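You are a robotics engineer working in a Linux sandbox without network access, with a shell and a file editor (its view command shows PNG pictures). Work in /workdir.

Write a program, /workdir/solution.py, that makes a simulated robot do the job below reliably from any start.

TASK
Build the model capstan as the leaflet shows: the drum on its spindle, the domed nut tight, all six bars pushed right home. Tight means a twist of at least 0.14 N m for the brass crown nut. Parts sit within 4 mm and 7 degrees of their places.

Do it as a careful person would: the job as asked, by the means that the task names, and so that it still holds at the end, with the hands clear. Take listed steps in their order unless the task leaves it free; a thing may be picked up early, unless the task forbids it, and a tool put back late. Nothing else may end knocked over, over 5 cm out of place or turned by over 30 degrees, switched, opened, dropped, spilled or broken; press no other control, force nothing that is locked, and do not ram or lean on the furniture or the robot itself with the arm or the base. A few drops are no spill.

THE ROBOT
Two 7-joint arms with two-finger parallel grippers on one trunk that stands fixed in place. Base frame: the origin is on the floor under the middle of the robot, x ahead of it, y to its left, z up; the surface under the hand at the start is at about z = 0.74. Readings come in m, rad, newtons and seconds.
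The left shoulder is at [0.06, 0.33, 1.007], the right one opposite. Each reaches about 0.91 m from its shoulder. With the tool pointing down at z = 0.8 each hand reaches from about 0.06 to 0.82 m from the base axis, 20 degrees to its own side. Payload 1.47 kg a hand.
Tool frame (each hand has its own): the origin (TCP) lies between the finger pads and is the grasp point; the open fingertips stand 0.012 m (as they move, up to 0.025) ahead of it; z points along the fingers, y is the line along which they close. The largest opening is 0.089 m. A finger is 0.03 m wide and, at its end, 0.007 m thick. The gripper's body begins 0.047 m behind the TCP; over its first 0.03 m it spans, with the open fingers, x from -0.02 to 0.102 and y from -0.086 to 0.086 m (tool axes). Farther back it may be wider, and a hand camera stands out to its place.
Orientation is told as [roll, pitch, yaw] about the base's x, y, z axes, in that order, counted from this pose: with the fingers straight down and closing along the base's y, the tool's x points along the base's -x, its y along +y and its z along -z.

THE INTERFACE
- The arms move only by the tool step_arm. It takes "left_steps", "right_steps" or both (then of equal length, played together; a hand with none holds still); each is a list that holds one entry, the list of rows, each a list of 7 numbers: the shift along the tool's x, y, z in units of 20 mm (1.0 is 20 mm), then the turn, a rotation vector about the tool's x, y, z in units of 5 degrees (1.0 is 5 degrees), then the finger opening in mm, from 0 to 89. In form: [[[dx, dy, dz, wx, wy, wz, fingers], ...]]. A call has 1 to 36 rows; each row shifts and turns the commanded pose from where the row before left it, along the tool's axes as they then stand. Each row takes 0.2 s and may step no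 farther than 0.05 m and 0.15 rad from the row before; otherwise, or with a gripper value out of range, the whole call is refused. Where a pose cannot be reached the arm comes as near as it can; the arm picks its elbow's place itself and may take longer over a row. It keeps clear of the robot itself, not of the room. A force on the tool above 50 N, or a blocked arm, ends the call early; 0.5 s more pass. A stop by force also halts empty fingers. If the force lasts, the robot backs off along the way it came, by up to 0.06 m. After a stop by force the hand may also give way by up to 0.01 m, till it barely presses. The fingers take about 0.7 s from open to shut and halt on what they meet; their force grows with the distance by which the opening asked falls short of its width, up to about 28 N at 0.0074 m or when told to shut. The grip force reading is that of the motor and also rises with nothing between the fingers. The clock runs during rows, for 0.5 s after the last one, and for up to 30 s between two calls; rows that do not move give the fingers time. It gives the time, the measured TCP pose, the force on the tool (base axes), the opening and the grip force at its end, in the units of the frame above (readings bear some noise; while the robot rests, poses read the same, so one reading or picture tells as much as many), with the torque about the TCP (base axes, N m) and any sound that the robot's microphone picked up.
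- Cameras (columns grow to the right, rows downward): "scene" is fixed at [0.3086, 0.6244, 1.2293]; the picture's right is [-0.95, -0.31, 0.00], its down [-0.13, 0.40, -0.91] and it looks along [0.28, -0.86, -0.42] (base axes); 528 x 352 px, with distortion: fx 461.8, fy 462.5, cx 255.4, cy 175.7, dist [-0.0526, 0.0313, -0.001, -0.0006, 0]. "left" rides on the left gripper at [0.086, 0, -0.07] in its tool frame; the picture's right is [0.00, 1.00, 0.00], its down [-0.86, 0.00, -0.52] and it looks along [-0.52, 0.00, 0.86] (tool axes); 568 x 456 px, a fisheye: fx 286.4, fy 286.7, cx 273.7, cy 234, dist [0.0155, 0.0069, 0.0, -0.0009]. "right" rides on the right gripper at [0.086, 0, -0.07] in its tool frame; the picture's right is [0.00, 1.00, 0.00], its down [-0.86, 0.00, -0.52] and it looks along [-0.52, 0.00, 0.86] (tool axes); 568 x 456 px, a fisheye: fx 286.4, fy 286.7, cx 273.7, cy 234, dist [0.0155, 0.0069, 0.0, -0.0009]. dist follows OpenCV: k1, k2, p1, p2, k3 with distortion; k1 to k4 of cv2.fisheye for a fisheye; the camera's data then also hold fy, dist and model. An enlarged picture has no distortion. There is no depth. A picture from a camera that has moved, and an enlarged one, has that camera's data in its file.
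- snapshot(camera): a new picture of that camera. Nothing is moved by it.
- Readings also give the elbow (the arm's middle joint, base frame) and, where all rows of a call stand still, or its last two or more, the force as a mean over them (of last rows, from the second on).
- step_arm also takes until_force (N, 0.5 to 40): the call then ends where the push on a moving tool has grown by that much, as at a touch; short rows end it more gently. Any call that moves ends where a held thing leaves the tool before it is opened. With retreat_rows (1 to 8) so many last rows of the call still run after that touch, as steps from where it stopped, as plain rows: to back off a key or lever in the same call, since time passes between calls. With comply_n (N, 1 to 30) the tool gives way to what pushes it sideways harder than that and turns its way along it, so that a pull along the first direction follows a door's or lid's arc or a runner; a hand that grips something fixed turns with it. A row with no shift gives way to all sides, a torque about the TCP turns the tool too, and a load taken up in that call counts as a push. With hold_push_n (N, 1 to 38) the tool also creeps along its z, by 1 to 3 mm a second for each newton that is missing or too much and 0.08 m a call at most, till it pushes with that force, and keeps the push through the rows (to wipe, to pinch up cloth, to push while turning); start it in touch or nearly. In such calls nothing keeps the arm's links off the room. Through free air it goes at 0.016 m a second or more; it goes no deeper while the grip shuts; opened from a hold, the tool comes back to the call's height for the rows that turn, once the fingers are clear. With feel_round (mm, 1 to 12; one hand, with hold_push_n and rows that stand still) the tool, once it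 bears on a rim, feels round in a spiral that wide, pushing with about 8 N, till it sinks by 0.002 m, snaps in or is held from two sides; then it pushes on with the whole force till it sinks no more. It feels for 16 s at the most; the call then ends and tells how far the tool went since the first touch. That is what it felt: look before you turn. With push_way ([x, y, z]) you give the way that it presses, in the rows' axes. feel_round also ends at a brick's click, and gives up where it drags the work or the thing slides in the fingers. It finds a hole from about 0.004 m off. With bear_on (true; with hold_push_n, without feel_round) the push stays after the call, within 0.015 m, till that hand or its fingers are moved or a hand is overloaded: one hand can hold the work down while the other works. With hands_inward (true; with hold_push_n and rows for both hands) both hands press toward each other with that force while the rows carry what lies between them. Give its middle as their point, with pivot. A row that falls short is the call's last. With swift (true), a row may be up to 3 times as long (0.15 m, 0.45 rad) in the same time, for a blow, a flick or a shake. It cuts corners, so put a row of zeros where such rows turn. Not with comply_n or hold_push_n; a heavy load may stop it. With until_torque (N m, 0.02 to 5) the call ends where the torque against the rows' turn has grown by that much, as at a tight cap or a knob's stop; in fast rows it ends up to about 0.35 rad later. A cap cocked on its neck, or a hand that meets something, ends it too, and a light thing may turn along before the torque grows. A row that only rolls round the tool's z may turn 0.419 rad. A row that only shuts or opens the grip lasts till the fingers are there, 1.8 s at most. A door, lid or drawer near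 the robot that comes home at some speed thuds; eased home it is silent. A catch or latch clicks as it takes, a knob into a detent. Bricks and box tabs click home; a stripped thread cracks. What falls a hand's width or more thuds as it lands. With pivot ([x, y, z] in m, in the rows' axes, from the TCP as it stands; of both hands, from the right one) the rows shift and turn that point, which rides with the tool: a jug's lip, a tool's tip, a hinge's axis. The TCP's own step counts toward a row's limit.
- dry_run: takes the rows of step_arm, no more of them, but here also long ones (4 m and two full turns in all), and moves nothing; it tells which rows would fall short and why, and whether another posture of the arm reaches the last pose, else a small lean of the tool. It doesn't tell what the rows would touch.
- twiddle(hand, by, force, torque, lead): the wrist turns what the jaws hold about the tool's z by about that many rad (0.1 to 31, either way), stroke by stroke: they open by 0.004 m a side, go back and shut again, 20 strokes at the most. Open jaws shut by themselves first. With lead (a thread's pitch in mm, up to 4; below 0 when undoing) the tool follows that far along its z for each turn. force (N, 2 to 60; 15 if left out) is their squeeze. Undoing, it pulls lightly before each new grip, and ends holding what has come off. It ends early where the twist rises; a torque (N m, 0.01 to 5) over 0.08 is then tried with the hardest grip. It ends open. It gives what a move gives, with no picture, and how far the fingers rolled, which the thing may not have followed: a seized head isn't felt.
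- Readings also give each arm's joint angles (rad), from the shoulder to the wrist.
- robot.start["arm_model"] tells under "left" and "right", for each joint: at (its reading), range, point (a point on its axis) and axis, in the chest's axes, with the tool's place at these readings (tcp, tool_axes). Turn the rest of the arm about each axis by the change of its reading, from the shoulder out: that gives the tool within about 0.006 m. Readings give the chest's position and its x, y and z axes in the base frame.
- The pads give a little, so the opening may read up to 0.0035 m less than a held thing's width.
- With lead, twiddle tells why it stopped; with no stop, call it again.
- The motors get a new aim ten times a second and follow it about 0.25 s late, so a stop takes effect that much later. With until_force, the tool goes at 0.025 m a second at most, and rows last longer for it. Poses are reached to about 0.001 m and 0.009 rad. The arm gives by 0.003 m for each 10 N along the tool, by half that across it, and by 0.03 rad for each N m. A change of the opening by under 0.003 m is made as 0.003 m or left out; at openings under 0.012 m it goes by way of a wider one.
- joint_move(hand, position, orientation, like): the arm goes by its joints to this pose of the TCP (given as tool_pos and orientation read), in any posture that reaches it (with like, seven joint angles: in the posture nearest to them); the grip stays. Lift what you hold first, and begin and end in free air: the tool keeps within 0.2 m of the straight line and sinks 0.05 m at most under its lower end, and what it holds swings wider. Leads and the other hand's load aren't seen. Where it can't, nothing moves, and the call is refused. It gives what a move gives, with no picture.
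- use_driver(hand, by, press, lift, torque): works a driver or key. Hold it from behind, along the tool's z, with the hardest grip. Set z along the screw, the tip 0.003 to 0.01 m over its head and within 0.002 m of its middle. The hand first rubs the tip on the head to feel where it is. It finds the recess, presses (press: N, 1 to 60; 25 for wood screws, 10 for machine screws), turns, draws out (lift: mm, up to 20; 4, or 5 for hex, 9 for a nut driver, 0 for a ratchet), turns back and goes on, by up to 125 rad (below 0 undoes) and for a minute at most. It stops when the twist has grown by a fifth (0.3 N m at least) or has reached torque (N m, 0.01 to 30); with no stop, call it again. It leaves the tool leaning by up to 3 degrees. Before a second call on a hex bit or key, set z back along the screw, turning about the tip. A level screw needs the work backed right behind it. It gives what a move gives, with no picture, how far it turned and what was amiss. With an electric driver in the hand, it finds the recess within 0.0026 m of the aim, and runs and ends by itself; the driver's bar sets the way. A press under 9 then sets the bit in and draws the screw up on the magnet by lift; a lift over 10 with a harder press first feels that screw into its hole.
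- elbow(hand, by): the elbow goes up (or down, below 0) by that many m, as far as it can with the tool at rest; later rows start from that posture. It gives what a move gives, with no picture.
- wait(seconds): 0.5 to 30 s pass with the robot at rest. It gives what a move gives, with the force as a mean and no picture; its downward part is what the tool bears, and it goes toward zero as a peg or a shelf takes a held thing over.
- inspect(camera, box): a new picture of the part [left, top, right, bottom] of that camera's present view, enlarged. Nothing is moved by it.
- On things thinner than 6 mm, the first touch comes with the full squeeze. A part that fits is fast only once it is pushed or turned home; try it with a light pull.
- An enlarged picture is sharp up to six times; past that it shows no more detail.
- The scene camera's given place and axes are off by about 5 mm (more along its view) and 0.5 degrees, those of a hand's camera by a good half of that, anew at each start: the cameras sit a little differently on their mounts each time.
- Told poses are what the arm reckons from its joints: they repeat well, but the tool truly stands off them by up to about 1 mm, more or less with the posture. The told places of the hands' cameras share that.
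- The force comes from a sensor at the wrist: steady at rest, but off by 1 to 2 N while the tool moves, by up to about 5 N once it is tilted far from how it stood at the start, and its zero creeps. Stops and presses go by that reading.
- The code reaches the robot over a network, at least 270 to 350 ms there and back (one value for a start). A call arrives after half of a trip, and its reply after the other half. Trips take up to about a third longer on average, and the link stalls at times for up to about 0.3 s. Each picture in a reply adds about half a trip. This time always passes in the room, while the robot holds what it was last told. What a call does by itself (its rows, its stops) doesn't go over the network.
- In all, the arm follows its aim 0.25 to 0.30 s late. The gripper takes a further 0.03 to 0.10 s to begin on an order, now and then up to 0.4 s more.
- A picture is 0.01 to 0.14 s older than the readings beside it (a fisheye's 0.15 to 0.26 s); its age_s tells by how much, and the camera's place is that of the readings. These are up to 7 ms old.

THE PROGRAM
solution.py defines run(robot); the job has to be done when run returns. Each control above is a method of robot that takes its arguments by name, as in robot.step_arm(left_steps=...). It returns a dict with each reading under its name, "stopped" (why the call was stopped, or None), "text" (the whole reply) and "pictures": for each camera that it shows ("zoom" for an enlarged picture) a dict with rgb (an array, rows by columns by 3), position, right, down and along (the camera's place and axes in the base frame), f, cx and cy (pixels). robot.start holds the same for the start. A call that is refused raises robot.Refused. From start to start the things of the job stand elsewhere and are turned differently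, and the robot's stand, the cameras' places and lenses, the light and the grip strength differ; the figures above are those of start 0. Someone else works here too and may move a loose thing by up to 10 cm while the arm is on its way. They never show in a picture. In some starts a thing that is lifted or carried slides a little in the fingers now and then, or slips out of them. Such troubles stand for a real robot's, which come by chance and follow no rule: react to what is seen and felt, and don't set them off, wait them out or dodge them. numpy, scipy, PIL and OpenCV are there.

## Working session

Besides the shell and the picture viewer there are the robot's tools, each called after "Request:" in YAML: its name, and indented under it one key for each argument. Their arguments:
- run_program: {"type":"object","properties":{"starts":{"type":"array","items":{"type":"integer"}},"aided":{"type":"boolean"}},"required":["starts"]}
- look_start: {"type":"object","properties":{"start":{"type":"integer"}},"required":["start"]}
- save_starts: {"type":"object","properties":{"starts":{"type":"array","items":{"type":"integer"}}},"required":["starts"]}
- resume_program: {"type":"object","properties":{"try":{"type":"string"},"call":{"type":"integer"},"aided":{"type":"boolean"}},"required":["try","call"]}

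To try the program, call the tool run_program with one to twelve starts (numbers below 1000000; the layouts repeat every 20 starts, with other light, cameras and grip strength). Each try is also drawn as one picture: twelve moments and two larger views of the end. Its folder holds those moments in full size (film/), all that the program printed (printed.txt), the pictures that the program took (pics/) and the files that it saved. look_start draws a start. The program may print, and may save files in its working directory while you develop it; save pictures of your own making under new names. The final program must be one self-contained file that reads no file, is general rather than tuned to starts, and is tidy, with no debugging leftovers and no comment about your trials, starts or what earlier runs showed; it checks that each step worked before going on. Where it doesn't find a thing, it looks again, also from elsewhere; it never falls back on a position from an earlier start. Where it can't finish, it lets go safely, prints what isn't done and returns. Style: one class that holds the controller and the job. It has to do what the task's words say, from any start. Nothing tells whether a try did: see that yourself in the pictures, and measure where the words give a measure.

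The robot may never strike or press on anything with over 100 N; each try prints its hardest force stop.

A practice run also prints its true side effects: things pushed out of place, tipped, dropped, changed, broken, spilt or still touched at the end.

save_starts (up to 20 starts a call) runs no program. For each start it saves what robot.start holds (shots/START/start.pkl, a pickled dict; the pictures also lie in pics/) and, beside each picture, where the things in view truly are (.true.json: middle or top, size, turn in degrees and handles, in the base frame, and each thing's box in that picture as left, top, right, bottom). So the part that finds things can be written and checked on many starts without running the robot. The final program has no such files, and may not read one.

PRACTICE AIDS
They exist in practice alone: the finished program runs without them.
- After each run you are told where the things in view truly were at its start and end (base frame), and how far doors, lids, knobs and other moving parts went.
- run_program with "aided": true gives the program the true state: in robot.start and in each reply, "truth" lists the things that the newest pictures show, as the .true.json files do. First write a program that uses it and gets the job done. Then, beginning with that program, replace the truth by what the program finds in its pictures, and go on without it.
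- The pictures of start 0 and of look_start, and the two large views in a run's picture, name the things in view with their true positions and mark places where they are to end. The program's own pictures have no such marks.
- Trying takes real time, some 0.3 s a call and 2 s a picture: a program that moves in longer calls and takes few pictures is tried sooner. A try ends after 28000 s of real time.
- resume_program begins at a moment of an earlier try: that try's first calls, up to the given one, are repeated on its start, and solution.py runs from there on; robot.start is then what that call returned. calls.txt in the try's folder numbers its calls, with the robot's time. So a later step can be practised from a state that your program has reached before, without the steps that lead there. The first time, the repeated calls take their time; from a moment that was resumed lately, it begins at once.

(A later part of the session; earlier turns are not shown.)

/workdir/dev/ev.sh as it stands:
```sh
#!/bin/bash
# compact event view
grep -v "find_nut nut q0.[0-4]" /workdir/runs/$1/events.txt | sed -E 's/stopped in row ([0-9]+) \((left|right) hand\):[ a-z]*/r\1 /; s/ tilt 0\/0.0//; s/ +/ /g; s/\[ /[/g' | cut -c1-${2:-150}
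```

Request:
resume_program:
  try: "060_start302"
  call: 137
  aided: true

```text
start 302: the program ran to its end; ended at 424 s after 139 calls; force stops 0; side effects: none; picture: runs/061_start302/film.png
truly, at the start (base frame, m): planked capstan base middle [0.64, -0.025, 0.798], turned -141.0 degrees; capstan drum middle [0.672, 0.155, 0.778], turned -60.0 degrees; capstan bar middle [0.52, -0.299, 0.757], turned -73.0 degrees; capstan bar middle [0.561, -0.288, 0.757], turned -78.0 degrees; capstan bar middle [0.601, -0.277, 0.757], turned -74.0 degrees; capstan bar middle [0.642, -0.265, 0.757], turned -72.0 degrees; capstan bar middle [0.682, -0.254, 0.757], turned -77.0 degrees; capstan bar middle [0.723, -0.243, 0.757], turned -75.0 degrees; brass crown nut middle [0.474, 0.059, 0.748], turned 148.0 degrees; safety goggles middle [0.2, -0.65, 0.987], turned 180.0 degrees; bar rest middle [0.621, -0.271, 0.746], turned -75.0 degrees
truly, at the end (base frame, m): planked capstan base middle [0.64, -0.025, 0.798], turned -141.0 degrees; capstan drum middle [0.639, -0.025, 0.807], turned -78.0 degrees; capstan bar middle [0.505, -0.303, 0.757], turned -88.0 degrees; capstan bar middle [0.567, -0.286, 0.757], turned -69.0 degrees; capstan bar middle [0.601, -0.277, 0.757], turned -73.0 degrees; capstan bar middle [0.642, -0.266, 0.757], turned -71.0 degrees; capstan bar middle [0.682, -0.254, 0.757], turned -76.0 degrees; capstan bar middle [0.723, -0.243, 0.757], turned -74.0 degrees; brass crown nut middle [0.525, -0.314, 0.751], turned -64.0 degrees; towing winch middle [0.491, 0.385, 0.753], turned -96.0 degrees; safety goggles middle [0.2, -0.65, 0.987], turned 180.0 degrees; ballast bar middle [0.553, 0.385, 0.748], turned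 -93.0 degrees; orange funnel middle [0.558, 0.31, 0.761], turned -90.0 degrees; green tugboat deck middle [0.461, 0.612, 0.754], turned -90.0 degrees; ballast bar middle [0.603, 0.385, 0.748], turned -87.0 degrees; bar rest middle [0.621, -0.271, 0.746], turned -74.0 degrees
nut tight: the crown nut is not in sight
nut tight: the crown nut is not in sight
nut tight: the crown nut is not in sight
dev limit
```

```bash
cd /workdir; dev/ev.sh 061_start302 250 | grep -v "fit_fallen_nut nut q0.5\|err \[-[12][0-9][0-9]\|shine 0.[0-3]" | head -40; grep -n "truly\|24[0-9]\.[0-9] s" runs/060_start302/calls.txt
```

```text
 257.7 #3 find_base capstan q0.79 [0.6422 -0.0257 0.7682] err [-2. -1.2 0.8] 
 257.7 #5 drum_is_seated capstan q0.78 [0.642 -0.0256 0.7685] err [-1.8 -1. 0.5] 
 271.4 > go heard: thud [0.6431, -0.025, 0.9103] [-0.2, 0.1, -0.5]
 271.4 #6 sight_base capstan q0.76 [0.6382 -0.0257 0.7692] err [0.5 1.9 -0.2] 
 271.4 #6 sight_base capstan q0.87 [0.6381 -0.0261 0.7702] err [0.9 2. -1.2] 
 283.0 #9 calibrate capstan q0.86 [0.6389 -0.025 0.769 ] err [0.5 1. -0. ] [-1.4 -1.1 0.9 0.4 0.9 0. ]
 287.5 #10 sight_base capstan q0.86 [0.6389 -0.0248 0.769 ] err [-0.3 1. -0. ] 
 287.5 #13 find_nut nut q0.61 [0.6227 0.3174 0.739 ] err [-616.3 -168.4 5.5] tilt 145/0.0 
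 287.5 #14 find_nut nut q0.63 [0.6856 0.317 0.739 ] err [-608.8 -230.8 5.7] tilt 145/0.0 
 295.1 #17 find_nut nut q0.64 [0.685 0.3088 0.7424] err [-623.4 -157.6 1.9] tilt 145/0.0 
 295.1 #20 find_nut nut q0.64 [0.6231 0.3092 0.7425] err [-623.6 -95.8 1.8] tilt 145/0.0 
 295.1 shine 0.41
 303.4 #26 find_nut nut q0.72 [0.6248 0.3153 0.7391] err [-629.6 -97.4 5.2] tilt 145/0.0 
 316.4 #34 find_nut nut q0.70 [0.6229 0.315 0.7391] err [-563.3 -296.5 4.2] tilt 145/0.0 
 316.4 #36 find_nut nut q0.53 [0.6858 0.3134 0.7397] err [-541.4 -355.5 4. ] tilt 145/0.0 
 316.4 #37 find_nut nut q0.63 [0.5213 -0.3133 0.7457] err [-1.9 3.3 -2.8] tilt 145/0.0 
 325.2 PROBLEM the crown nut is not in sight ['mount_nut', 'place_nut', 'place_nut', 'find'] [0.4203, -0.4198, 0.9995] [0.002, 0.0, 1.201] [-0.11, -0.354, -0.119, 2.299, -0.044, 1.196, 1.735] 4.02 times; it has an f, cx and cy of its own
 334.4 #43 sight_base capstan q0.87 [0.6391 -0.0249 0.7691] err [-0.2 0.9 -0.1] 
 334.4 #46 find_nut nut q0.59 [0.623 0.3172 0.7391] err [-616.5 -167.4 6.6] tilt 145/0.0 
 334.4 #47 find_nut nut q0.62 [0.6858 0.3173 0.7389] err [-609.5 -229.8 7.1] tilt 145/0.0 
 341.9 #49 find_nut nut q0.65 [0.6853 0.31 0.7421] err [-624. -160.4 2.9] tilt 145/0.0 
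 341.9 #53 find_nut nut q0.66 [0.6235 0.3103 0.7421] err [-624.3 -98.6 2.6] tilt 145/0.0 
 341.9 shine 0.40
 350.3 #59 find_nut nut q0.71 [0.6248 0.3149 0.7387] err [-628.9 -99.9 6.1] tilt 145/0.0 
 356.4 #63 find_nut nut q0.50 [0.5258 -0.3121 0.7428] err [-1.7 1.2 0.2] tilt 145/0.0 
 363.4 #68 find_nut nut q0.70 [0.6855 0.3151 0.7388] err [-545.5 -352. 5.3] tilt 145/0.0 
 363.4 #69 find_nut nut q0.72 [0.6226 0.315 0.7393] err [-565.4 -292.3 4.8] tilt 145/0.0 
 363.4 #70 find_nut nut q0.65 [0.5207 -0.3137 0.744 ] err [-1.7 4. -1. ] tilt 145/0.0 
 372.2 PROBLEM the crown nut is not in sight ['mount_nut', 'place_nut', 'place_nut', 'find'] [0.42, -0.4197, 0.9999] [0.0, -0.002, 1.201] [-0.234, -0.354, -0.01, 2.3, -0.002, 1.194, 1.698] 4.04 times; it has an f, cx and cy of its own
 382.4 #78 sight_base capstan q0.88 [0.639 -0.0249 0.769 ] err [-0.2 1. 0. ] 
 382.4 #81 find_nut nut q0.59 [0.6229 0.3168 0.739 ] err [-616.2 -166.6 2.7] tilt 145/0.0 
 382.4 #82 find_nut nut q0.61 [0.6857 0.3164 0.7388] err [-608.9 -229.1 3.3] tilt 145/0.0 
 398.7 #95 find_nut nut q0.71 [0.6247 0.3148 0.7389] err [-629. -98.5 5.6] tilt 145/0.0 
 411.6 #104 find_nut nut q0.57 [0.6856 0.3145 0.7391] err [-542.4 -355.7 5.7] tilt 145/0.0 
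 411.6 #105 find_nut nut q0.72 [0.623 0.315 0.7392] err [-563.2 -296.6 5.3] tilt 145/0.0 
 411.6 #106 find_nut nut q0.66 [0.5189 -0.3142 0.7401] err [-1.8 5.8 2.9] tilt 145/0.0 
 420.5 PROBLEM the crown nut is not in sight ['mount_nut', 'place_nut', 'place_nut', 'find'] [0.4201, -0.4202, 1.0] [0.0, 0.0, 1.199] [-0.449, -0.358, 0.178, 2.297, 0.066, 1.197, 1.637] 4.04 times; it has an f, cx and cy of its own
132:132 241.1 s step_arm
133:133 243.6 s step_arm
134:134 245.4 s step_arm
135:135 245.8 s snapshot
136:136 248.1 s step_arm
137:137 249.8 s step_arm
```

Request:
resume_program:
  try: "051_start302"
  call: 59
  aided: true

```text
start 302: the program ran to its end; ended at 275 s after 84 calls; force stops 0; side effects: none; picture: runs/062_start302/film.png
truly, at the start (base frame, m): planked capstan base middle [0.64, -0.025, 0.798], turned -141.0 degrees; capstan drum middle [0.672, 0.155, 0.778], turned -60.0 degrees; capstan bar middle [0.52, -0.299, 0.757], turned -73.0 degrees; capstan bar middle [0.561, -0.288, 0.757], turned -78.0 degrees; capstan bar middle [0.601, -0.277, 0.757], turned -74.0 degrees; capstan bar middle [0.642, -0.265, 0.757], turned -72.0 degrees; capstan bar middle [0.682, -0.254, 0.757], turned -77.0 degrees; capstan bar middle [0.723, -0.243, 0.757], turned -75.0 degrees; brass crown nut middle [0.474, 0.059, 0.748], turned 148.0 degrees; safety goggles middle [0.2, -0.65, 0.987], turned 180.0 degrees; bar rest middle [0.621, -0.271, 0.746], turned -75.0 degrees
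truly, at the end (base frame, m): planked capstan base middle [0.639, -0.025, 0.798], turned -141.0 degrees; capstan drum middle [0.639, -0.025, 0.807], turned -78.0 degrees; capstan bar middle [0.52, -0.299, 0.757], turned -73.0 degrees; capstan bar middle [0.561, -0.288, 0.757], turned -78.0 degrees; capstan bar middle [0.601, -0.277, 0.757], turned -74.0 degrees; capstan bar middle [0.642, -0.265, 0.757], turned -72.0 degrees; capstan bar middle [0.682, -0.254, 0.757], turned -77.0 degrees; capstan bar middle [0.723, -0.243, 0.757], turned -75.0 degrees; brass crown nut middle [0.639, -0.025, 0.86], turned 48.0 degrees; capstan leaflet middle [0.897, -0.047, 0.873], turned -93.0 degrees; towing winch middle [0.491, 0.385, 0.753], turned -96.0 degrees; bar rest middle [0.621, -0.271, 0.746], turned -75.0 degrees; ballast bar middle [0.553, 0.385, 0.748], turned -93.0 degrees; orange funnel middle [0.558, 0.31, 0.761], turned -90.0 degrees; green tugboat deck middle [0.461, 0.612, 0.754], turned -90.0 degrees; ballast bar middle [0.603, 0.385, 0.748], turned -87.0 degrees
dev limit
```

Request:
resume_program:
  try: "055_start302"
  call: 80
  aided: true

```text
start 302: the program ran to its end; ended at 353 s after 110 calls; force stops 0; side effects: none; picture: runs/063_start302/film.png
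truly, at the start (base frame, m): planked capstan base middle [0.64, -0.025, 0.798], turned -141.0 degrees; capstan drum middle [0.672, 0.155, 0.778], turned -60.0 degrees; capstan bar middle [0.52, -0.299, 0.757], turned -73.0 degrees; capstan bar middle [0.561, -0.288, 0.757], turned -78.0 degrees; capstan bar middle [0.601, -0.277, 0.757], turned -74.0 degrees; capstan bar middle [0.642, -0.265, 0.757], turned -72.0 degrees; capstan bar middle [0.682, -0.254, 0.757], turned -77.0 degrees; capstan bar middle [0.723, -0.243, 0.757], turned -75.0 degrees; brass crown nut middle [0.474, 0.059, 0.748], turned 148.0 degrees; safety goggles middle [0.2, -0.65, 0.987], turned 180.0 degrees; bar rest middle [0.621, -0.271, 0.746], turned -75.0 degrees
truly, at the end (base frame, m): planked capstan base middle [0.701, -0.056, 0.798], turned -123.0 degrees; capstan drum middle [0.701, -0.056, 0.807], turned -62.0 degrees; capstan bar middle [0.52, -0.299, 0.757], turned -73.0 degrees; capstan bar middle [0.561, -0.288, 0.757], turned -78.0 degrees; capstan bar middle [0.601, -0.277, 0.757], turned -74.0 degrees; capstan bar middle [0.642, -0.265, 0.757], turned -72.0 degrees; capstan bar middle [0.682, -0.254, 0.757], turned -77.0 degrees; capstan bar middle [0.723, -0.243, 0.757], turned -75.0 degrees; brass crown nut middle [0.701, -0.056, 0.86], turned 83.0 degrees; capstan leaflet middle [0.915, -0.046, 0.873], turned -94.0 degrees; bar rest middle [0.621, -0.271, 0.746], turned -75.0 degrees; towing winch middle [0.491, 0.385, 0.753], turned -96.0 degrees; ballast bar middle [0.553, 0.385, 0.748], turned -93.0 degrees; orange funnel middle [0.558, 0.31, 0.761], turned -90.0 degrees; green tugboat deck middle [0.461, 0.612, 0.754], turned -90.0 degrees; ballast bar middle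 [0.603, 0.385, 0.748], turned -87.0 degrees
drum on the spindle: the part slipped out of the fingers
dev limit
```

```bash
cd /workdir; for r in 062 063; do echo == $r; dev/ev.sh ${r}_start302 200 | grep -v "fit_fallen_nut nut q0.5\|err \[-[12][0-9][0-9]\|shine 0.[0-3]\|sight_base\|nut_height\|calibrate" | tail -24; done; sed -n 72,84p runs/055_start302/calls.txt | tr '\n' ';'
```

```text
== 062
 117.2 #5 drum_is_seated capstan q0.77 [0.6424 -0.026 0.7683] err [-2.2 -1.5 0.7] 
 146.8 #17 find_nut nut q0.74 [0.4507 0.0572 0.7408] err [-5.8 4.7 -0.8] tilt 180/0.0 
 146.8 #17 fit_fallen_nut nut q0.75 [0.45 0.0578 0.74 ] err [-6.5 5.3 -0. ] tilt 180/0.0 
 146.8 #17 fit_fallen_nut underside q0.84 [0.4545 0.0533 0.757 ] 
 146.8 #17 fit_fallen_nut nut q0.63 [0.4591 0.0497 0.7521] err [2.6 -2.9 -12.1] tilt 180/90.0 
 146.8 #17 fit_fallen_nut nut q0.75 [0.4531 0.0542 0.7537] err [-2.5 2.6 -13.7] tilt 180/90.0 
 156.1 #18 close_up nut q0.42 [0.4535 0.0564 0.74 ] err [-5. 0.5 -0. ] tilt 180/0.0 
 156.1 #18 fit_fallen_nut underside q0.70 [0.4559 0.0523 0.7571] 
 156.1 straddle [0.456 0.052 0.768] swing 1.22 room 49.5
 166.9 shut 0.0257 [0.499, 0.565, 0.288, 1.909, -0.234, 0.693, 2.077] [0.0, 0.2, -0.1] [([0.455, 0.052, 0.749], 179)]
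 178.3 > touch r9 [0.4372, 0.0595, 0.768] [0.1, 0.3, -0.3]
 193.0 shut 0.0257 [0.466, 0.447, 0.396, 2.37, -2.655, 0.723, 2.765] [1.5, -0.7, 0.3] [([0.437, 0.06, 0.749], 180)]
 201.9 > touch r14 [0.4475, 0.0667, 0.7696] [-1.0, 0.9, -0.6]
 212.7 shut 0.0257 [0.661, 0.421, 0.209, 2.36, -2.667, 0.682, 2.85] [1.4, -1.0, 0.4] [([0.432, 0.057, 0.753], 90)]
 222.1 > touch r19 [0.4419, 0.0623, 0.7682] [-0.3, 0.2, -0.2]
 235.1 #22 find_nut nut q0.90 [0.4338 0.0606 0.7397] err [-1.8 2. 0.3] 
 235.1 shine 1.03
 242.0 #23 close_up nut q0.82 [0.4357 0.059 0.74 ] err [-0.1 0.3 -0. ] 
 242.0 #23 fit_fallen_nut nut q0.82 [0.4357 0.0589 0.7401] err [-0.1 0.3 -0.1] 
 242.0 straddle [0.436 0.059 0.768] swing 1.22 room 49.5
 252.7 shut 0.0259 [0.567, 0.534, 0.246, 1.955, -0.204, 0.67, 2.058] [-0.2, 0.4, -0.3] [([0.435, 0.058, 0.749], 0)]
 259.5 #25 sight_held nut q0.67 [0.6385 -0.0262 0.8774] err [0.2 0.6 -0.4] tilt 0/0.5 
 259.5 held [0.2 0.6 26.3] slid [0.8 0.6 -0.6] [0. 0. 0.]
 268.0 > touch r7 [0.6398, -0.025, 0.8789] [-0.5, -0.2, -0.2]
== 063
 250.7 #35 fit_fallen_nut nut q0.65 [0.4752 0.0213 0.7536] err [2.5 4.9 -8.6] tilt 90/90.0 
 250.7 #35 fit_fallen_nut nut q0.93 [0.4833 0.0177 0.7538] err [6.4 -3. -8.8] tilt 90/90.0 
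 250.7 #35 fit_fallen_nut nut q0.94 [0.4834 0.0178 0.7538] err [6.4 -3.1 -8.8] tilt 90/90.0 
 250.7 #35 fit_fallen_nut nut q0.60 [0.4843 0.0212 0.7525] err [3. -4.1 -7.5] tilt 90/90.0 
 250.7 #35 fit_fallen_nut nut q0.76 [0.4835 0.0242 0.7515] err [-0.1 -3.5 -6.5] tilt 90/90.0 
 250.7 #35 fit_fallen_nut nut q0.89 [0.4781 0.0285 0.7531] err [-4.6 1.7 -8.1] tilt 90/90.0 
 250.7 #35 fit_fallen_nut nut q0.90 [0.4778 0.028 0.7535] err [-4.1 2. -8.5] tilt 90/90.0 
 250.7 #35 fit_fallen_nut nut q0.82 [0.4738 0.0253 0.7521] err [-1.6 6.2 -7.1] tilt 90/90.0 
 260.3 #36 close_up nut q0.39 [0.4801 0.0264 0.74 ] err [-2.3 -0.9 5. ] tilt 90/0.0 
 260.3 #36 fit_fallen_nut nut q0.81 [0.4836 0.0176 0.7516] err [7.3 -1.1 -6.6] tilt 90/90.0 
 260.3 straddle [0.48 0.025 0.767] swing 1.27 room 49.5
 271.1 shut 0.0257 [0.482, 0.56, 0.241, 1.906, -0.204, 0.702, 2.011] [-0.3, 0.0, -0.5] [([0.479, 0.024, 0.753], 89)]
 279.8 > touch r9 [0.4612, 0.0321, 0.7674] [-0.2, 0.2, -0.6]
 294.0 shut 0.0257 [0.979, 0.773, 0.157, 1.738, -1.124, 1.325, 2.525] [0.0, 0.5, 1.1] [([0.462, 0.031, 0.753], 90)]
 301.5 > touch r11 [0.4634, 0.0296, 0.775] [-0.2, 0.1, -0.4]
 312.4 #40 find_nut nut q0.89 [0.4588 0.0335 0.7396] err [-2.6 2.1 0.4] 
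 312.4 shine 0.95
 319.6 #41 close_up nut q0.80 [0.4607 0.0317 0.74 ] err [-0.8 0. -0. ] 
 319.6 #41 fit_fallen_nut nut q0.80 [0.4607 0.0317 0.7401] err [-0.8 0. -0.1] 
 319.6 straddle [0.461 0.032 0.768] swing 1.22 room 49.5
 330.1 shut 0.0257 [0.291, 0.581, 0.475, 1.937, -0.401, 0.721, 2.196] [-0.5, -0.3, -0.2] [([0.46, 0.031, 0.749], 0)]
 337.3 #43 sight_held nut q0.67 [0.6998 -0.0577 0.877 ] err [0.7 0.2 -0. ] tilt 0/0.4 
 337.3 held [0.1 1. 26.8] slid [0.6 1. -0.5] [-0. 0. 0.]
 345.9 > touch r8 [0.7014, -0.0555, 0.8792] [0.0, 0.5, 0.3]
72 143.2 s step_arm;73 143.5 s snapshot;74 145.4 s step_arm;75 148.2 s wait;76 148.6 s snapshot;77 151.8 s step_arm;78 152.1 s snapshot;79 156.1 s step_arm;80 157.6 s step_arm;81 158.9 s step_arm;82 160.2 s step_arm;83 161.4 s step_arm;84 163.5 s step_arm;
```

```bash
cd /workdir; ls; ls dev; wc -l dev/ctl.py; cat dev/ev.sh
```

```text
dev
pics
runs
shots
solution.py
start0
a.png
aided.py
aidedlib.py
b.png
b1.py
b2.py
b3.py
b4.py
b5.py
bundle.py
ctl.py
ctl_025.py
ctl_033.py
ctl_051.py
d1.py
d2.py
data.py
dims.py
drop.py
ed.py
ev.sh
fin.py
h1.py
h2.npy
h2.py
h3.py
h4.py
h5.py
held.pkl
ld.py
lib.py
logs.py
lost.py
mk.sh
mont.py
n1.py
n2.py
n3.py
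n4.py
n5.py
off.py
p1.py
p2.py
probe.py
roll.py
roll2.py
s1.py
s2.py
s3.py
s4.py
s5.py
show.py
stats.py
stopdrum.py
stopnut.py
summ.py
t1.py
t2.py
t3.py
t4.py
t5.py
t6.py
t7.py
t8.py
t9.py
track.py
v1.py
vis.py
wrap.py
1268 dev/ctl.py
#!/bin/bash
# compact event view
grep -v "find_nut nut q0.[0-4]" /workdir/runs/$1/events.txt | sed -E 's/stopped in row ([0-9]+) \((left|right) hand\):[ a-z]*/r\1 /; s/ tilt 0\/0.0//; s/ +/ /g; s/\[ /[/g' | cut -c1-${2:-150}
```

```bash
cd /workdir; sed -n 1,430p dev/ctl.py
```

```text
"""Builds the model capstan: drum on the spindle, crown nut tight, six bars pushed home.

The left hand mounts the drum; the right hand does the nut and the bars, and turns the drum by
each new bar to bring the next socket round. Parts are found by colour in the hand cameras' wide
pictures and then measured, on the table and in the fingers, by fitting their outlines to enlarged
pictures. A pose is a pair (position, axes) in the base frame; lengths are in m, angles in rad.
"""
import cv2
import numpy as np
from scipy.spatial.transform import Rotation

LEFT, RIGHT = "left", "right"
UP = np.array([0.0, 0.0, 1.0])
LEVEL = np.eye(3)
FINGERS_DOWN = np.diag([-1.0, 1.0, -1.0])
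LIGHT, RED, YELLOW = np.eye(3)  # the channels of a view's colour maps
WOOD = YELLOW + 0.3 * LIGHT

SHOULDER = {LEFT: np.array([0.06, 0.33, 1.007]), RIGHT: np.array([0.06, -0.33, 1.007])}
ARM = 0.712  # from the shoulder to the wrist, nearly stretched
REACH = 0.703  # on the level, at the capstan's height, with the fingers straight down
POSTURE = {LEFT: [0.6, 0, 0, 1.9, 0, 1.2, -2.3], RIGHT: [0, 0, 0, 1.8, 0, 1.3, 1.5]}
WOUND = 0.5  # the most that the upper arm may roll out of that posture; thrice that with a full hand
LOOKOUTS = {  # x, y and yaw of the hand for wide pictures
    LEFT: [(0.48, 0.06, 0.2), (0.58, 0.10, 1.0), (0.36, 0.16, 0.2), (0.50, -0.05, 0.3)],
    RIGHT: [(0.55, -0.32, 1.57), (0.45, -0.10, 1.57), (0.40, -0.25, 0.6), (0.62, -0.15, 1.9),
            (0.42, -0.42, 1.2)],
}
PARKING = {LEFT: (0.36, 0.42, 0.9), RIGHT: (0.55, -0.32, 1.57)}
LEAST_SWING = 0.35  # the least yaw of a hand from its arm's direction
WRIST = 0.24  # from the TCP back to the wrist
CLEAR = 0.90  # an empty hand at this height passes over everything on the table
HIGH = 1.0  # height of the hands at lookouts and when parked

TABLE = 0.74
DECK, DECK_HALF = TABLE + 0.025, 0.085
DISC_RADIUS = 0.0348
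SEAT = TABLE + 0.029  # top of the black disc that the drum stands on
SPINDLE_TIP = TABLE + 0.116
DRUM_RADIUS, DRUM_HEIGHT = 0.0286, 0.076
DRUM_TOP = SEAT + DRUM_HEIGHT
SOCKET = SEAT + 0.0632  # height of the sockets' middles
SOCKET_MOUTH = 0.0277  # from the drum's axis
NUT_TIGHT = DRUM_TOP + 0.001  # underside of the nut when it is run down
NUT_TWIST = 0.22
BAR_HALF = 0.055
BAR_HOME = 0.066  # from the drum's axis to the middle of a bar that is right home
BAR_WIDTH, NUT_WIDTH = 0.01, 0.026
NUT_HALF = 0.0085  # half the nut's height
BAR_OPENING = 20  # of the fingers, in mm, on their way down to a loose bar
FALLEN_TILT = 1.535  # of a drum that lies on its head's and its foot's rims
DROOP = 0.052  # how far a bar sags in its socket
SIXTH = np.pi / 3
PIVOT = 0.02  # from the drum's axis to the point about which a bar sags and swings
CREPT, LOOSE = 0.002, 0.0035  # a bar this far out is pushed home once more, or for as long as it takes
ASKEW = 0.0014  # a bar this far aside is set straight

# How far a guessed pose may be off: three shifts and three turns, in the thing's own axes.
STANDING = (0.01, 0.01, 0.0003, 0, 0, 0)
STANDING_ROUGHLY = (0.01, 0.01, 0.005, 0, 0, 0)
IN_SOCKET = (0.005, 0.003, 0, 0, 0, 0.2)
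LYING = (0.01, 0.01, 0.006, 0, 0.01, 0.1)
LEANING = (0.01, 0.01, 0.002, 0.1, 0.1, 0.1)
FALLEN = (0.003, 0.01, 0.01, 0.3, 0, 0)
CAMERA_PLAY = (0.004, 0.004, 0.004, 0.002, 0.002, 0.002)

MAP_STEP = 0.002
MAP = np.stack(np.meshgrid(np.arange(0.16, 0.90, MAP_STEP), np.arange(-0.58, 0.40, MAP_STEP), [0.0],
                           indexing="ij"), -1)[:, :, 0]


def turn(vector):
    return Rotation.from_rotvec(vector).as_matrix()


def turn_between(first, second):
    """The rotation vector, in the first axes, that leads to the second axes."""
    return Rotation.from_matrix(first.T @ second).as_rotvec()


def tool_axes(yaw, pitch=0.0, roll=0.0):
    return Rotation.from_euler("xyz", [roll, pitch, yaw]).as_matrix() @ FINGERS_DOWN


def heading(angle):
    return np.array([np.cos(angle), np.sin(angle), 0.0])


def bearing(vector):
    return np.arctan2(vector[1], vector[0])


def span(vector):
    return np.hypot(vector[0], vector[1])


def at(point, z):
    return np.array([point[0], point[1], z])


def wrap(angle, period=2 * np.pi):
    return (angle + period / 2) % period - period / 2


def among(angle, sockets):
    return any(abs(wrap(angle - other)) < SIXTH / 2 for other in sockets)


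def ramp(value, low, high):
    return np.clip((value - low) / (high - low), 0, 1)


def ring(radius, z, angles):
    return np.column_stack([radius * np.cos(angles), radius * np.sin(angles), np.full(len(angles), z)])


def compose(outer, inner):
    return outer[0] + outer[1] @ inner[0], outer[1] @ inner[1]


def invert(pose):
    return -pose[1].T @ pose[0], pose[1].T


def apart(first, second):
    """How far two poses are from each other, with a turn counted at a finger's length."""
    return max(np.linalg.norm(first[0] - second[0]), 0.06 * np.linalg.norm(turn_between(first[1], second[1])))


class CapstanBuilder:
    """The controller and the job. A step that goes wrong raises RuntimeError and is tried again."""

    def __init__(self, robot):
        self.robot = robot
        self.now = dict(robot.start)
        self.aim = {hand: self.pose(hand) for hand in SHOULDER}
        self.opening = {hand: 89.0 for hand in SHOULDER}
        self.mount_error = {hand: np.zeros(6) for hand in SHOULDER}
        self.calibrated = set()
        self.lens = {hand: self.as_view(hand, robot.start["pictures"][hand]) for hand in SHOULDER}
        self.in_hand = {}  # the pose of what a hand holds, in its tool frame
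        self.picked_at = {}
        self.last_held = {}  # where that thing was when the hand last had it
        self.stand = {}  # where the drum and the nut first stood, by the hand that picks them
        self.hanging = {hand: 0.0 for hand in SHOULDER}  # how far a held thing hangs below the fingertips
        self.axis = None  # the middle of the disc's top
        self.planks = None  # the direction of the deck's seams, which the bars are lined up with
        self.failed = []  # the poses of the hands at picks that failed
        self.radius = DRUM_RADIUS  # of the capstan as far as it is built
        self.nut_stopped = False
        self.pushed = []  # the angles of the bars that were pushed home since the drum last turned
        self.straightened = []  # and of those that were set straight since then

    # ---------------------------------------------------------------- pictures

    def as_view(self, hand, picture):
        """A picture as maps of log brightness, redness and yellowness, with its camera."""
        rgb = np.log(cv2.GaussianBlur(picture["rgb"].astype(np.float32), (0, 0), 0.7) + 8)
        view = {
            "maps": np.dstack([rgb.mean(2), rgb[..., 0] - rgb[..., 1], rgb[..., 1] - rgb[..., 2]]),
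            "eye": np.array(picture["position"]),
            "axes": np.column_stack([picture[name] for name in ("right", "down", "along")]),
            "focus": np.array([picture["f"], picture.get("fy", picture["f"])]),
            "middle": np.array([picture["cx"], picture["cy"]]),
            "fisheye": picture["dist"] if picture.get("model") == "fisheye" else None,
            "tool": self.pose(hand),
        }
        return self.remounted(view, self.mount_error[hand])

    @staticmethod
    def remounted(view, error):
        """The view with its camera shifted and turned on the hand by these six numbers."""
        axes = view["tool"][1]
        return {**view, "eye": view["eye"] + axes @ error[:3], "axes": turn(axes @ error[3:]) @ view["axes"]}

    @staticmethod
    def project(view, points):
        local = (points - view["eye"]) @ view["axes"]
        if view["fisheye"] is None:
            scale = 1 / np.maximum(local[..., 2], 1e-4)
        else:
            radius = np.hypot(local[..., 0], local[..., 1]) + 1e-12
            angle = np.arctan2(radius, local[..., 2])
            scale = angle * np.polyval([*view["fisheye"][::-1], 1], angle ** 2) / radius
        return view["middle"] + view["focus"] * local[..., :2] * scale[..., None]

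    @staticmethod
    def within(view, pixels):
        return np.all((pixels > 3) & (pixels < np.array(view["maps"].shape[1::-1]) - 4), axis=-1)

    @staticmethod
    def in_line(view, point, z):
        """The place at this height that is seen in line with a point."""
        ray = point - view["eye"]
        return view["eye"] + ray * (z - view["eye"][2]) / ray[2]

    @staticmethod
    def sample(maps, pixels):
        grid = pixels.astype(np.float32).reshape(len(pixels), -1, 2)
        values = cv2.remap(maps, grid, None, cv2.INTER_LINEAR, borderMode=cv2.BORDER_REPLICATE)
        return values.reshape(pixels.shape[:-1] + (3,))

    def look(self, hand):
        return self.as_view(hand, self.read(self.robot.snapshot(camera=hand))["pictures"][hand])

    def zoom(self, hand, outline, pose, margin=0.012):
        """An enlarged picture of the thing that is expected at this pose."""
        lens = self.lens[hand]
        place, axes = compose(compose(lens["tool"], invert(self.pose(hand))), pose)
        points = outline(axes.T @ (lens["eye"] - place))[0] @ axes.T + place
        pixels = self.project(lens, points[:, None] + margin * np.vstack([LEVEL, -LEVEL])).reshape(-1, 2)
        size = np.array(lens["maps"].shape[1::-1])
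        side = int(np.clip(np.ptp(pixels, axis=0).max(), 95, size.min()))
        corner = np.clip((pixels.min(0) + pixels.max(0) - side) / 2, 0, size - side).astype(int)
        reply = self.robot.inspect(camera=hand, box=[*corner.tolist(), *(corner + side).tolist()])
        return self.as_view(hand, self.read(reply)["pictures"]["zoom"])

    # ---------------------------------------------------------------- outlines
    # Given the eye's place in a part's own frame, an outline lists points on the part's visible
    # edges, a second point just along each edge, and the colour that is stronger on its left.

    @staticmethod
    def rim(eye, radius, z, colour, share=0.9):
        """The side of a circle round the z axis that faces the eye."""
        half = share * np.arccos(min(1.0, radius / max(span(eye), 1e-6)))
        angles = bearing(eye) + np.linspace(-half, half, 36)
        return np.array([ring(radius, z, angles), ring(radius, z, angles + 0.01), np.tile(colour, (36, 1))])

    @staticmethod
    def silhouette(eye, corners, colour, count):
        """The border of the convex body with these corners."""
        rays = corners - eye
        ahead = rays.mean(0) / np.linalg.norm(rays.mean(0))
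        right = np.cross(ahead, LEVEL[np.argmin(np.abs(ahead))])
        flat = rays @ np.column_stack([right, np.cross(ahead, right)]) / (rays @ ahead)[:, None]
        order = cv2.convexHull((1000 * flat).astype(np.float32), clockwise=True, returnPoints=False).ravel()
        order = np.append(order, order[0])
        way = np.append(0, np.cumsum(np.linalg.norm(np.diff(flat[order], axis=0), axis=1)))
        stops = (np.arange(count) + 0.5) / count
        points = [np.column_stack([np.interp(stops + step, way / way[-1], c) for c in corners[order].T])
                  for step in (0, 1e-4)]
        return np.array([*points, np.tile(colour, (count, 1))])

    def turned(self, eye, profile, colour, count=80):
        """The border of a convex body with this profile (radius, z) round the z axis."""
        angles = np.arange(48) * np.pi / 24
        return self.silhouette(eye, np.vstack([ring(*level, angles) for level in profile]), colour, count)

    def top_outline(self, eye):
        """The red top of the drum, which is all that shows from straight above."""
        return self.turned(eye, [(0.0289, 0.0731), (0.0253, DRUM_HEIGHT)], RED)

    def band_outline(self, eye):
        return np.hstack([self.rim(eye, DRUM_RADIUS, z, side * YELLOW)
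                          for z, side in ((0.0526, 1), (0.0580, -1), (0.0678, 1), (0.0728, -1))])

    def head_outline(self, eye):
        top = self.top_outline(eye)
        return np.hstack([self.band_outline(eye), top[:, top[0, :, :2] @ eye[:2] < 0]])

    def drum_outline(self, eye):
        return np.hstack([self.head_outline(eye), self.rim(eye, 0.0268, 0, -LIGHT)])

    def capstan_outline(self, eye):
        """The drum's head over the disc, as they stand when the drum is seated."""
        return np.hstack([self.head_outline(eye), self.rim(eye, DISC_RADIUS, DECK - SEAT, -LIGHT, 1.0)])

    def fallen_outline(self, eye):
        """The drum from any side: its bands, and the borders of head, flanks and foot."""
        head = self.turned(eye, [(DRUM_RADIUS, 0.051), (0.0289, 0.0731), (0.0253, DRUM_HEIGHT)], RED + YELLOW)
        body = self.turned(eye, [(0.0258, 0.006), (0.019, 0.05)], RED, 240)
        foot = self.turned(eye, [(0.0268, 0), (0.0268, 0.006)], -LIGHT - RED, 40)
        flanks = body[:, (body[0, :, 2] > 0.007) & (body[0, :, 2] < 0.04)]
        return np.hstack([self.band_outline(eye), head[:, head[0, :, 2] > 0.0512], flanks, foot])

    def disc_outline(self, eye):
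        return self.turned(eye, [(DISC_RADIUS, DECK - SEAT), (DISC_RADIUS, 0)], -LIGHT)

    def nut_outline(self, eye):
        dome = [(0.0131 * np.cos(a), 0.0084 + 0.0096 * np.sin(a)) for a in np.linspace(0, np.pi / 2, 10)]
        border = self.turned(eye, [(0.013, 0), *dome], YELLOW)
        border[2, border[0, :, 2] > 0.004] -= 0.5 * LIGHT
        return border

    def underside_outline(self, eye):
        """The nut upside down, with its dark bore."""
        border = self.nut_outline(eye)
        border[2] = YELLOW
        return np.hstack([border, self.turned(eye, [(0.0033, 0)], -LIGHT, 30)])

    def dome_outline(self, eye):
        """The nut on the spindle, where its knurl mirrors the drum and only the dome stands out."""
        border = self.nut_outline(eye)
        border[2] = YELLOW - RED
        return border[:, border[0, :, 2] > 0.004]

    def bar_outline(self, eye):
        """Where a bar's end face shows, that is redder than the table, if not brighter."""
        signs = np.array([(x, y, z) for x in (-1, 1) for y in (-1, 1) for z in (-1, 1)])
        corners = np.vstack([signs * (BAR_HALF - 0.002, 0.005, 0.005), signs * (BAR_HALF, 0.0039, 0.0038)])
        border = self.silhouette(eye, corners, WOOD, 120)
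        along = np.abs(border[0, :, 0])
        border[2, (along > BAR_HALF - 0.001) & (border[0, :, 2] < 0)] = 1.5 * RED + 0.5 * YELLOW
        ends = border[:, along > BAR_HALF - 0.0021]
        return np.hstack([border, ends, ends])

    def bar_end_outline(self, eye):
        """The outer half of a bar."""
        border = self.bar_outline(eye)
        return border[:, border[0, :, 0] < 0]

    def bar_tip_outline(self, eye):
        """The inner half of the held bar, whose tip is seen against the drum."""
        border = self.bar_outline(eye)
        tip = border[0, :, 0] > BAR_HALF - 0.0021
        border[2, tip] = 0.3 * LIGHT - 0.5 * RED
        return np.hstack([border[:, border[0, :, 0] > 0], border[:, tip]])

    # ---------------------------------------------------------------- fitting

    def lay(self, view, outline, pose):
        """The outline's points in the picture, with pixel, normal and colour; none if most are outside."""
        place, axes = pose
        points, onward, colours = outline(axes.T @ (view["eye"] - place))
        pixels = self.project(view, points @ axes.T + place)
        along = self.project(view, onward @ axes.T + place) - pixels
        normals = along[:, ::-1] * (1, -1) / (np.linalg.norm(along, axis=1)[:, None] + 1e-12)
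        seen = self.within(view, pixels)
        seen &= seen.mean() > 0.5
        return points[seen], pixels[seen], normals[seen], colours[seen]

    def best_shift(self, view, pixels, normals, colours, reach):
        """The shift of a whole outline, within so many pixels, that meets the most edges."""
        step = max(2.0, reach / 14)
        maps = cv2.GaussianBlur(view["maps"], (0, 0), 0.6 * step)
        steps = np.arange(-int(reach / step), int(reach / step) + 1) * step
        shifts = np.stack(np.meshgrid(steps, steps), -1).reshape(-1, 2)
        left, right = [self.sample(maps, (pixels + side * step * normals)[:, None] + shifts) for side in (1, -1)]
        score = np.clip(np.einsum("nsc,nc->ns", left - right, colours), -0.1, 0.4).mean(0)
        return shifts[np.argmax(score - 0.02 * (shifts ** 2).sum(1) / reach ** 2)]

    def nearest_edges(self, view, pixels, normals, colours, reach):
        """For each point, the distance along its normal to the likeliest edge, and that edge's weight."""
        steps = np.arange(-reach - 4.0, reach + 5)
        lines = pixels[:, None] + steps[:, None] * normals[:, None]
        sideways = (normals[:, ::-1] * (2, -2))[:, None]
        values = sum(self.sample(view["maps"], lines + side * sideways) for side in (-1, 0, 1)) / 3
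        kernel = np.array([[-0.15, -0.4, -0.45, 0, 0.45, 0.4, 0.15]])
        slope = cv2.filter2D(np.einsum("nsc,nc->ns", values, colours), -1, kernel)[:, 3:-3]
        before, here, after, steps = slope[:, :-2], slope[:, 1:-1], slope[:, 2:], steps[4:-4]
        peaks = (here >= before) & (here > after) & (here > 0.05)
        best = np.arange(len(pixels)), np.argmax(peaks * np.abs(here) ** 0.5 * 0.5 ** (steps / reach) ** 2, 1)
        fine = 0.5 * (before - after)[best] / np.minimum((before - 2 * here + after)[best], -1e-6)
        return steps[best[1]] + np.clip(fine, -0.5, 0.5), peaks[best] * ramp(here[best], 0, 0.2)

    def fit(self, views, outline, pose, spread, search=0.012, mount_spread=(0,) * 6):
        """Fits an outline to pictures, from a guessed pose that may be off by about spread.

        An outline may be a tuple of pieces, which are sought separately. spread holds three shifts and
        three turns in the part's axes; mount_spread frees the camera's place on the hand too. Returns
        the pose, the share of the outline that lies on edges, and the camera's correction.
        """
        pieces = outline if isinstance(outline, tuple) else (outline,)
        spread = np.array([*spread, *mount_spread], float)
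        free = np.diag(spread)[spread > 0]

        def state(guess):
            change = guess @ free
            moved = [self.remounted(view, change[6:]) for view in views for _ in pieces]
            return compose(pose, (change[:3], turn(change[3:6]))), moved

        def misses(guess, marks):
            (place, axes), moved = state(guess)
            return np.concatenate([((self.project(view, points @ axes.T + place) - edges) * normals).sum(1)
                                   for view, (points, edges, normals) in zip(moved, marks)])

        guess, unit = np.zeros(len(free)), np.eye(len(free))
        for reach in (None, 10, 6, 4, 3):
            trial, moved = state(guess)
            marks, weights = [], []
            for view, piece in zip(moved, pieces * len(views)):
                points, pixels, normals, colours = self.lay(view, piece, trial)
                if len(points) < 20:
                    return pose, 0.0, np.zeros(6)
                if reach:
                    offsets, weight = self.nearest_edges(view, pixels, normals, colours, reach)
                else:
                    wide = search * view["focus"][0] / np.linalg.norm(trial[0] - view["eye"])
                    offsets = normals @ self.best_shift(view, pixels, normals, colours, wide)
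                    weight = np.full(len(points), 0.01)
                marks.append((points, pixels + offsets[:, None] * normals, normals))
                weights.append(weight)
            weights, miss = np.concatenate(weights), misses(guess, marks)
            slopes = np.column_stack([(misses(guess + 1e-3 * e, marks) - miss) / 1e-3 for e in unit])
            step = np.zeros(len(free))
            for scale in (reach or 1e4) / np.arange(1, 5):
                trust = slopes.T * weights / (1 + ((miss + slopes @ step) / scale) ** 2) ** 2 / 4
                step = np.linalg.solve(trust @ slopes + unit, -trust @ miss - guess)
            guess = guess + step
        share = np.mean(weights * (np.abs(miss + slopes @ step) < 2))
        return state(guess)[0], share, (guess @ free)[6:]

    def fit_tilted(self, view, outline, guess, spread, enough):
        """Fits an outline; till its share is enough, it also tries tilted guesses, which must do clearly better."""
        pose, share, _ = self.fit([view], outline, guess, spread)
        for tilt in (0.12, -0.12, 0.25, -0.25):
            if share < enough and spread[4]:
                other, better, _ = self.fit([view], outline, (guess[0], guess[1] @ turn([0, tilt, 0])), spread)
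                if better > share + 0.1:
                    pose, share = other, better
        return pose, share

    def fit_fallen_nut(self, view, foot):
        """Tries the nut upright, upside down and on its side. Returns the place under it, its axes and the share."""
        lies = [(LEVEL, NUT_HALF, self.nut_outline, STANDING),
                (FINGERS_DOWN, NUT_HALF, self.underside_outline, STANDING)]
        lies += [(turn(yaw * UP) @ turn([0, np.pi / 2, 0]), NUT_WIDTH / 2, self.nut_outline, FALLEN)
                 for yaw in np.arange(12) * np.pi / 6]
        fits = [self.fit([view], outline, (foot + height * UP - NUT_HALF * axes[:, 2], axes), spread)
                for axes, height, outline, spread in lies]
        (place, axes), share, _ = max(fits, key=lambda fit: fit[1] + 0.1 * abs(fit[0][1][2, 2]))
        return (at(place + NUT_HALF * axes[:, 2], foot[2]), axes), share

    def socket_angle(self, view, axis):
        """The direction of the drum's sockets, modulo a sixth of a turn, and how plainly they show."""
        angles = bearing(view["eye"] - axis) + np.radians(np.arange(-70, 70, 0.25))
        wall = np.array([ring(SOCKET_MOUTH, SOCKET + z, angles) for z in np.linspace(-0.003, 0.003, 7)])
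        light = self.sample(view["maps"], self.project(view, wall + at(axis, 0)))[..., 0].mean(0)
        rise = np.convolve(light, np.repeat([1, 0, -1], [8, 3, 8]) / 8, "same")
        rise[:10] = rise[-10:] = 0
```

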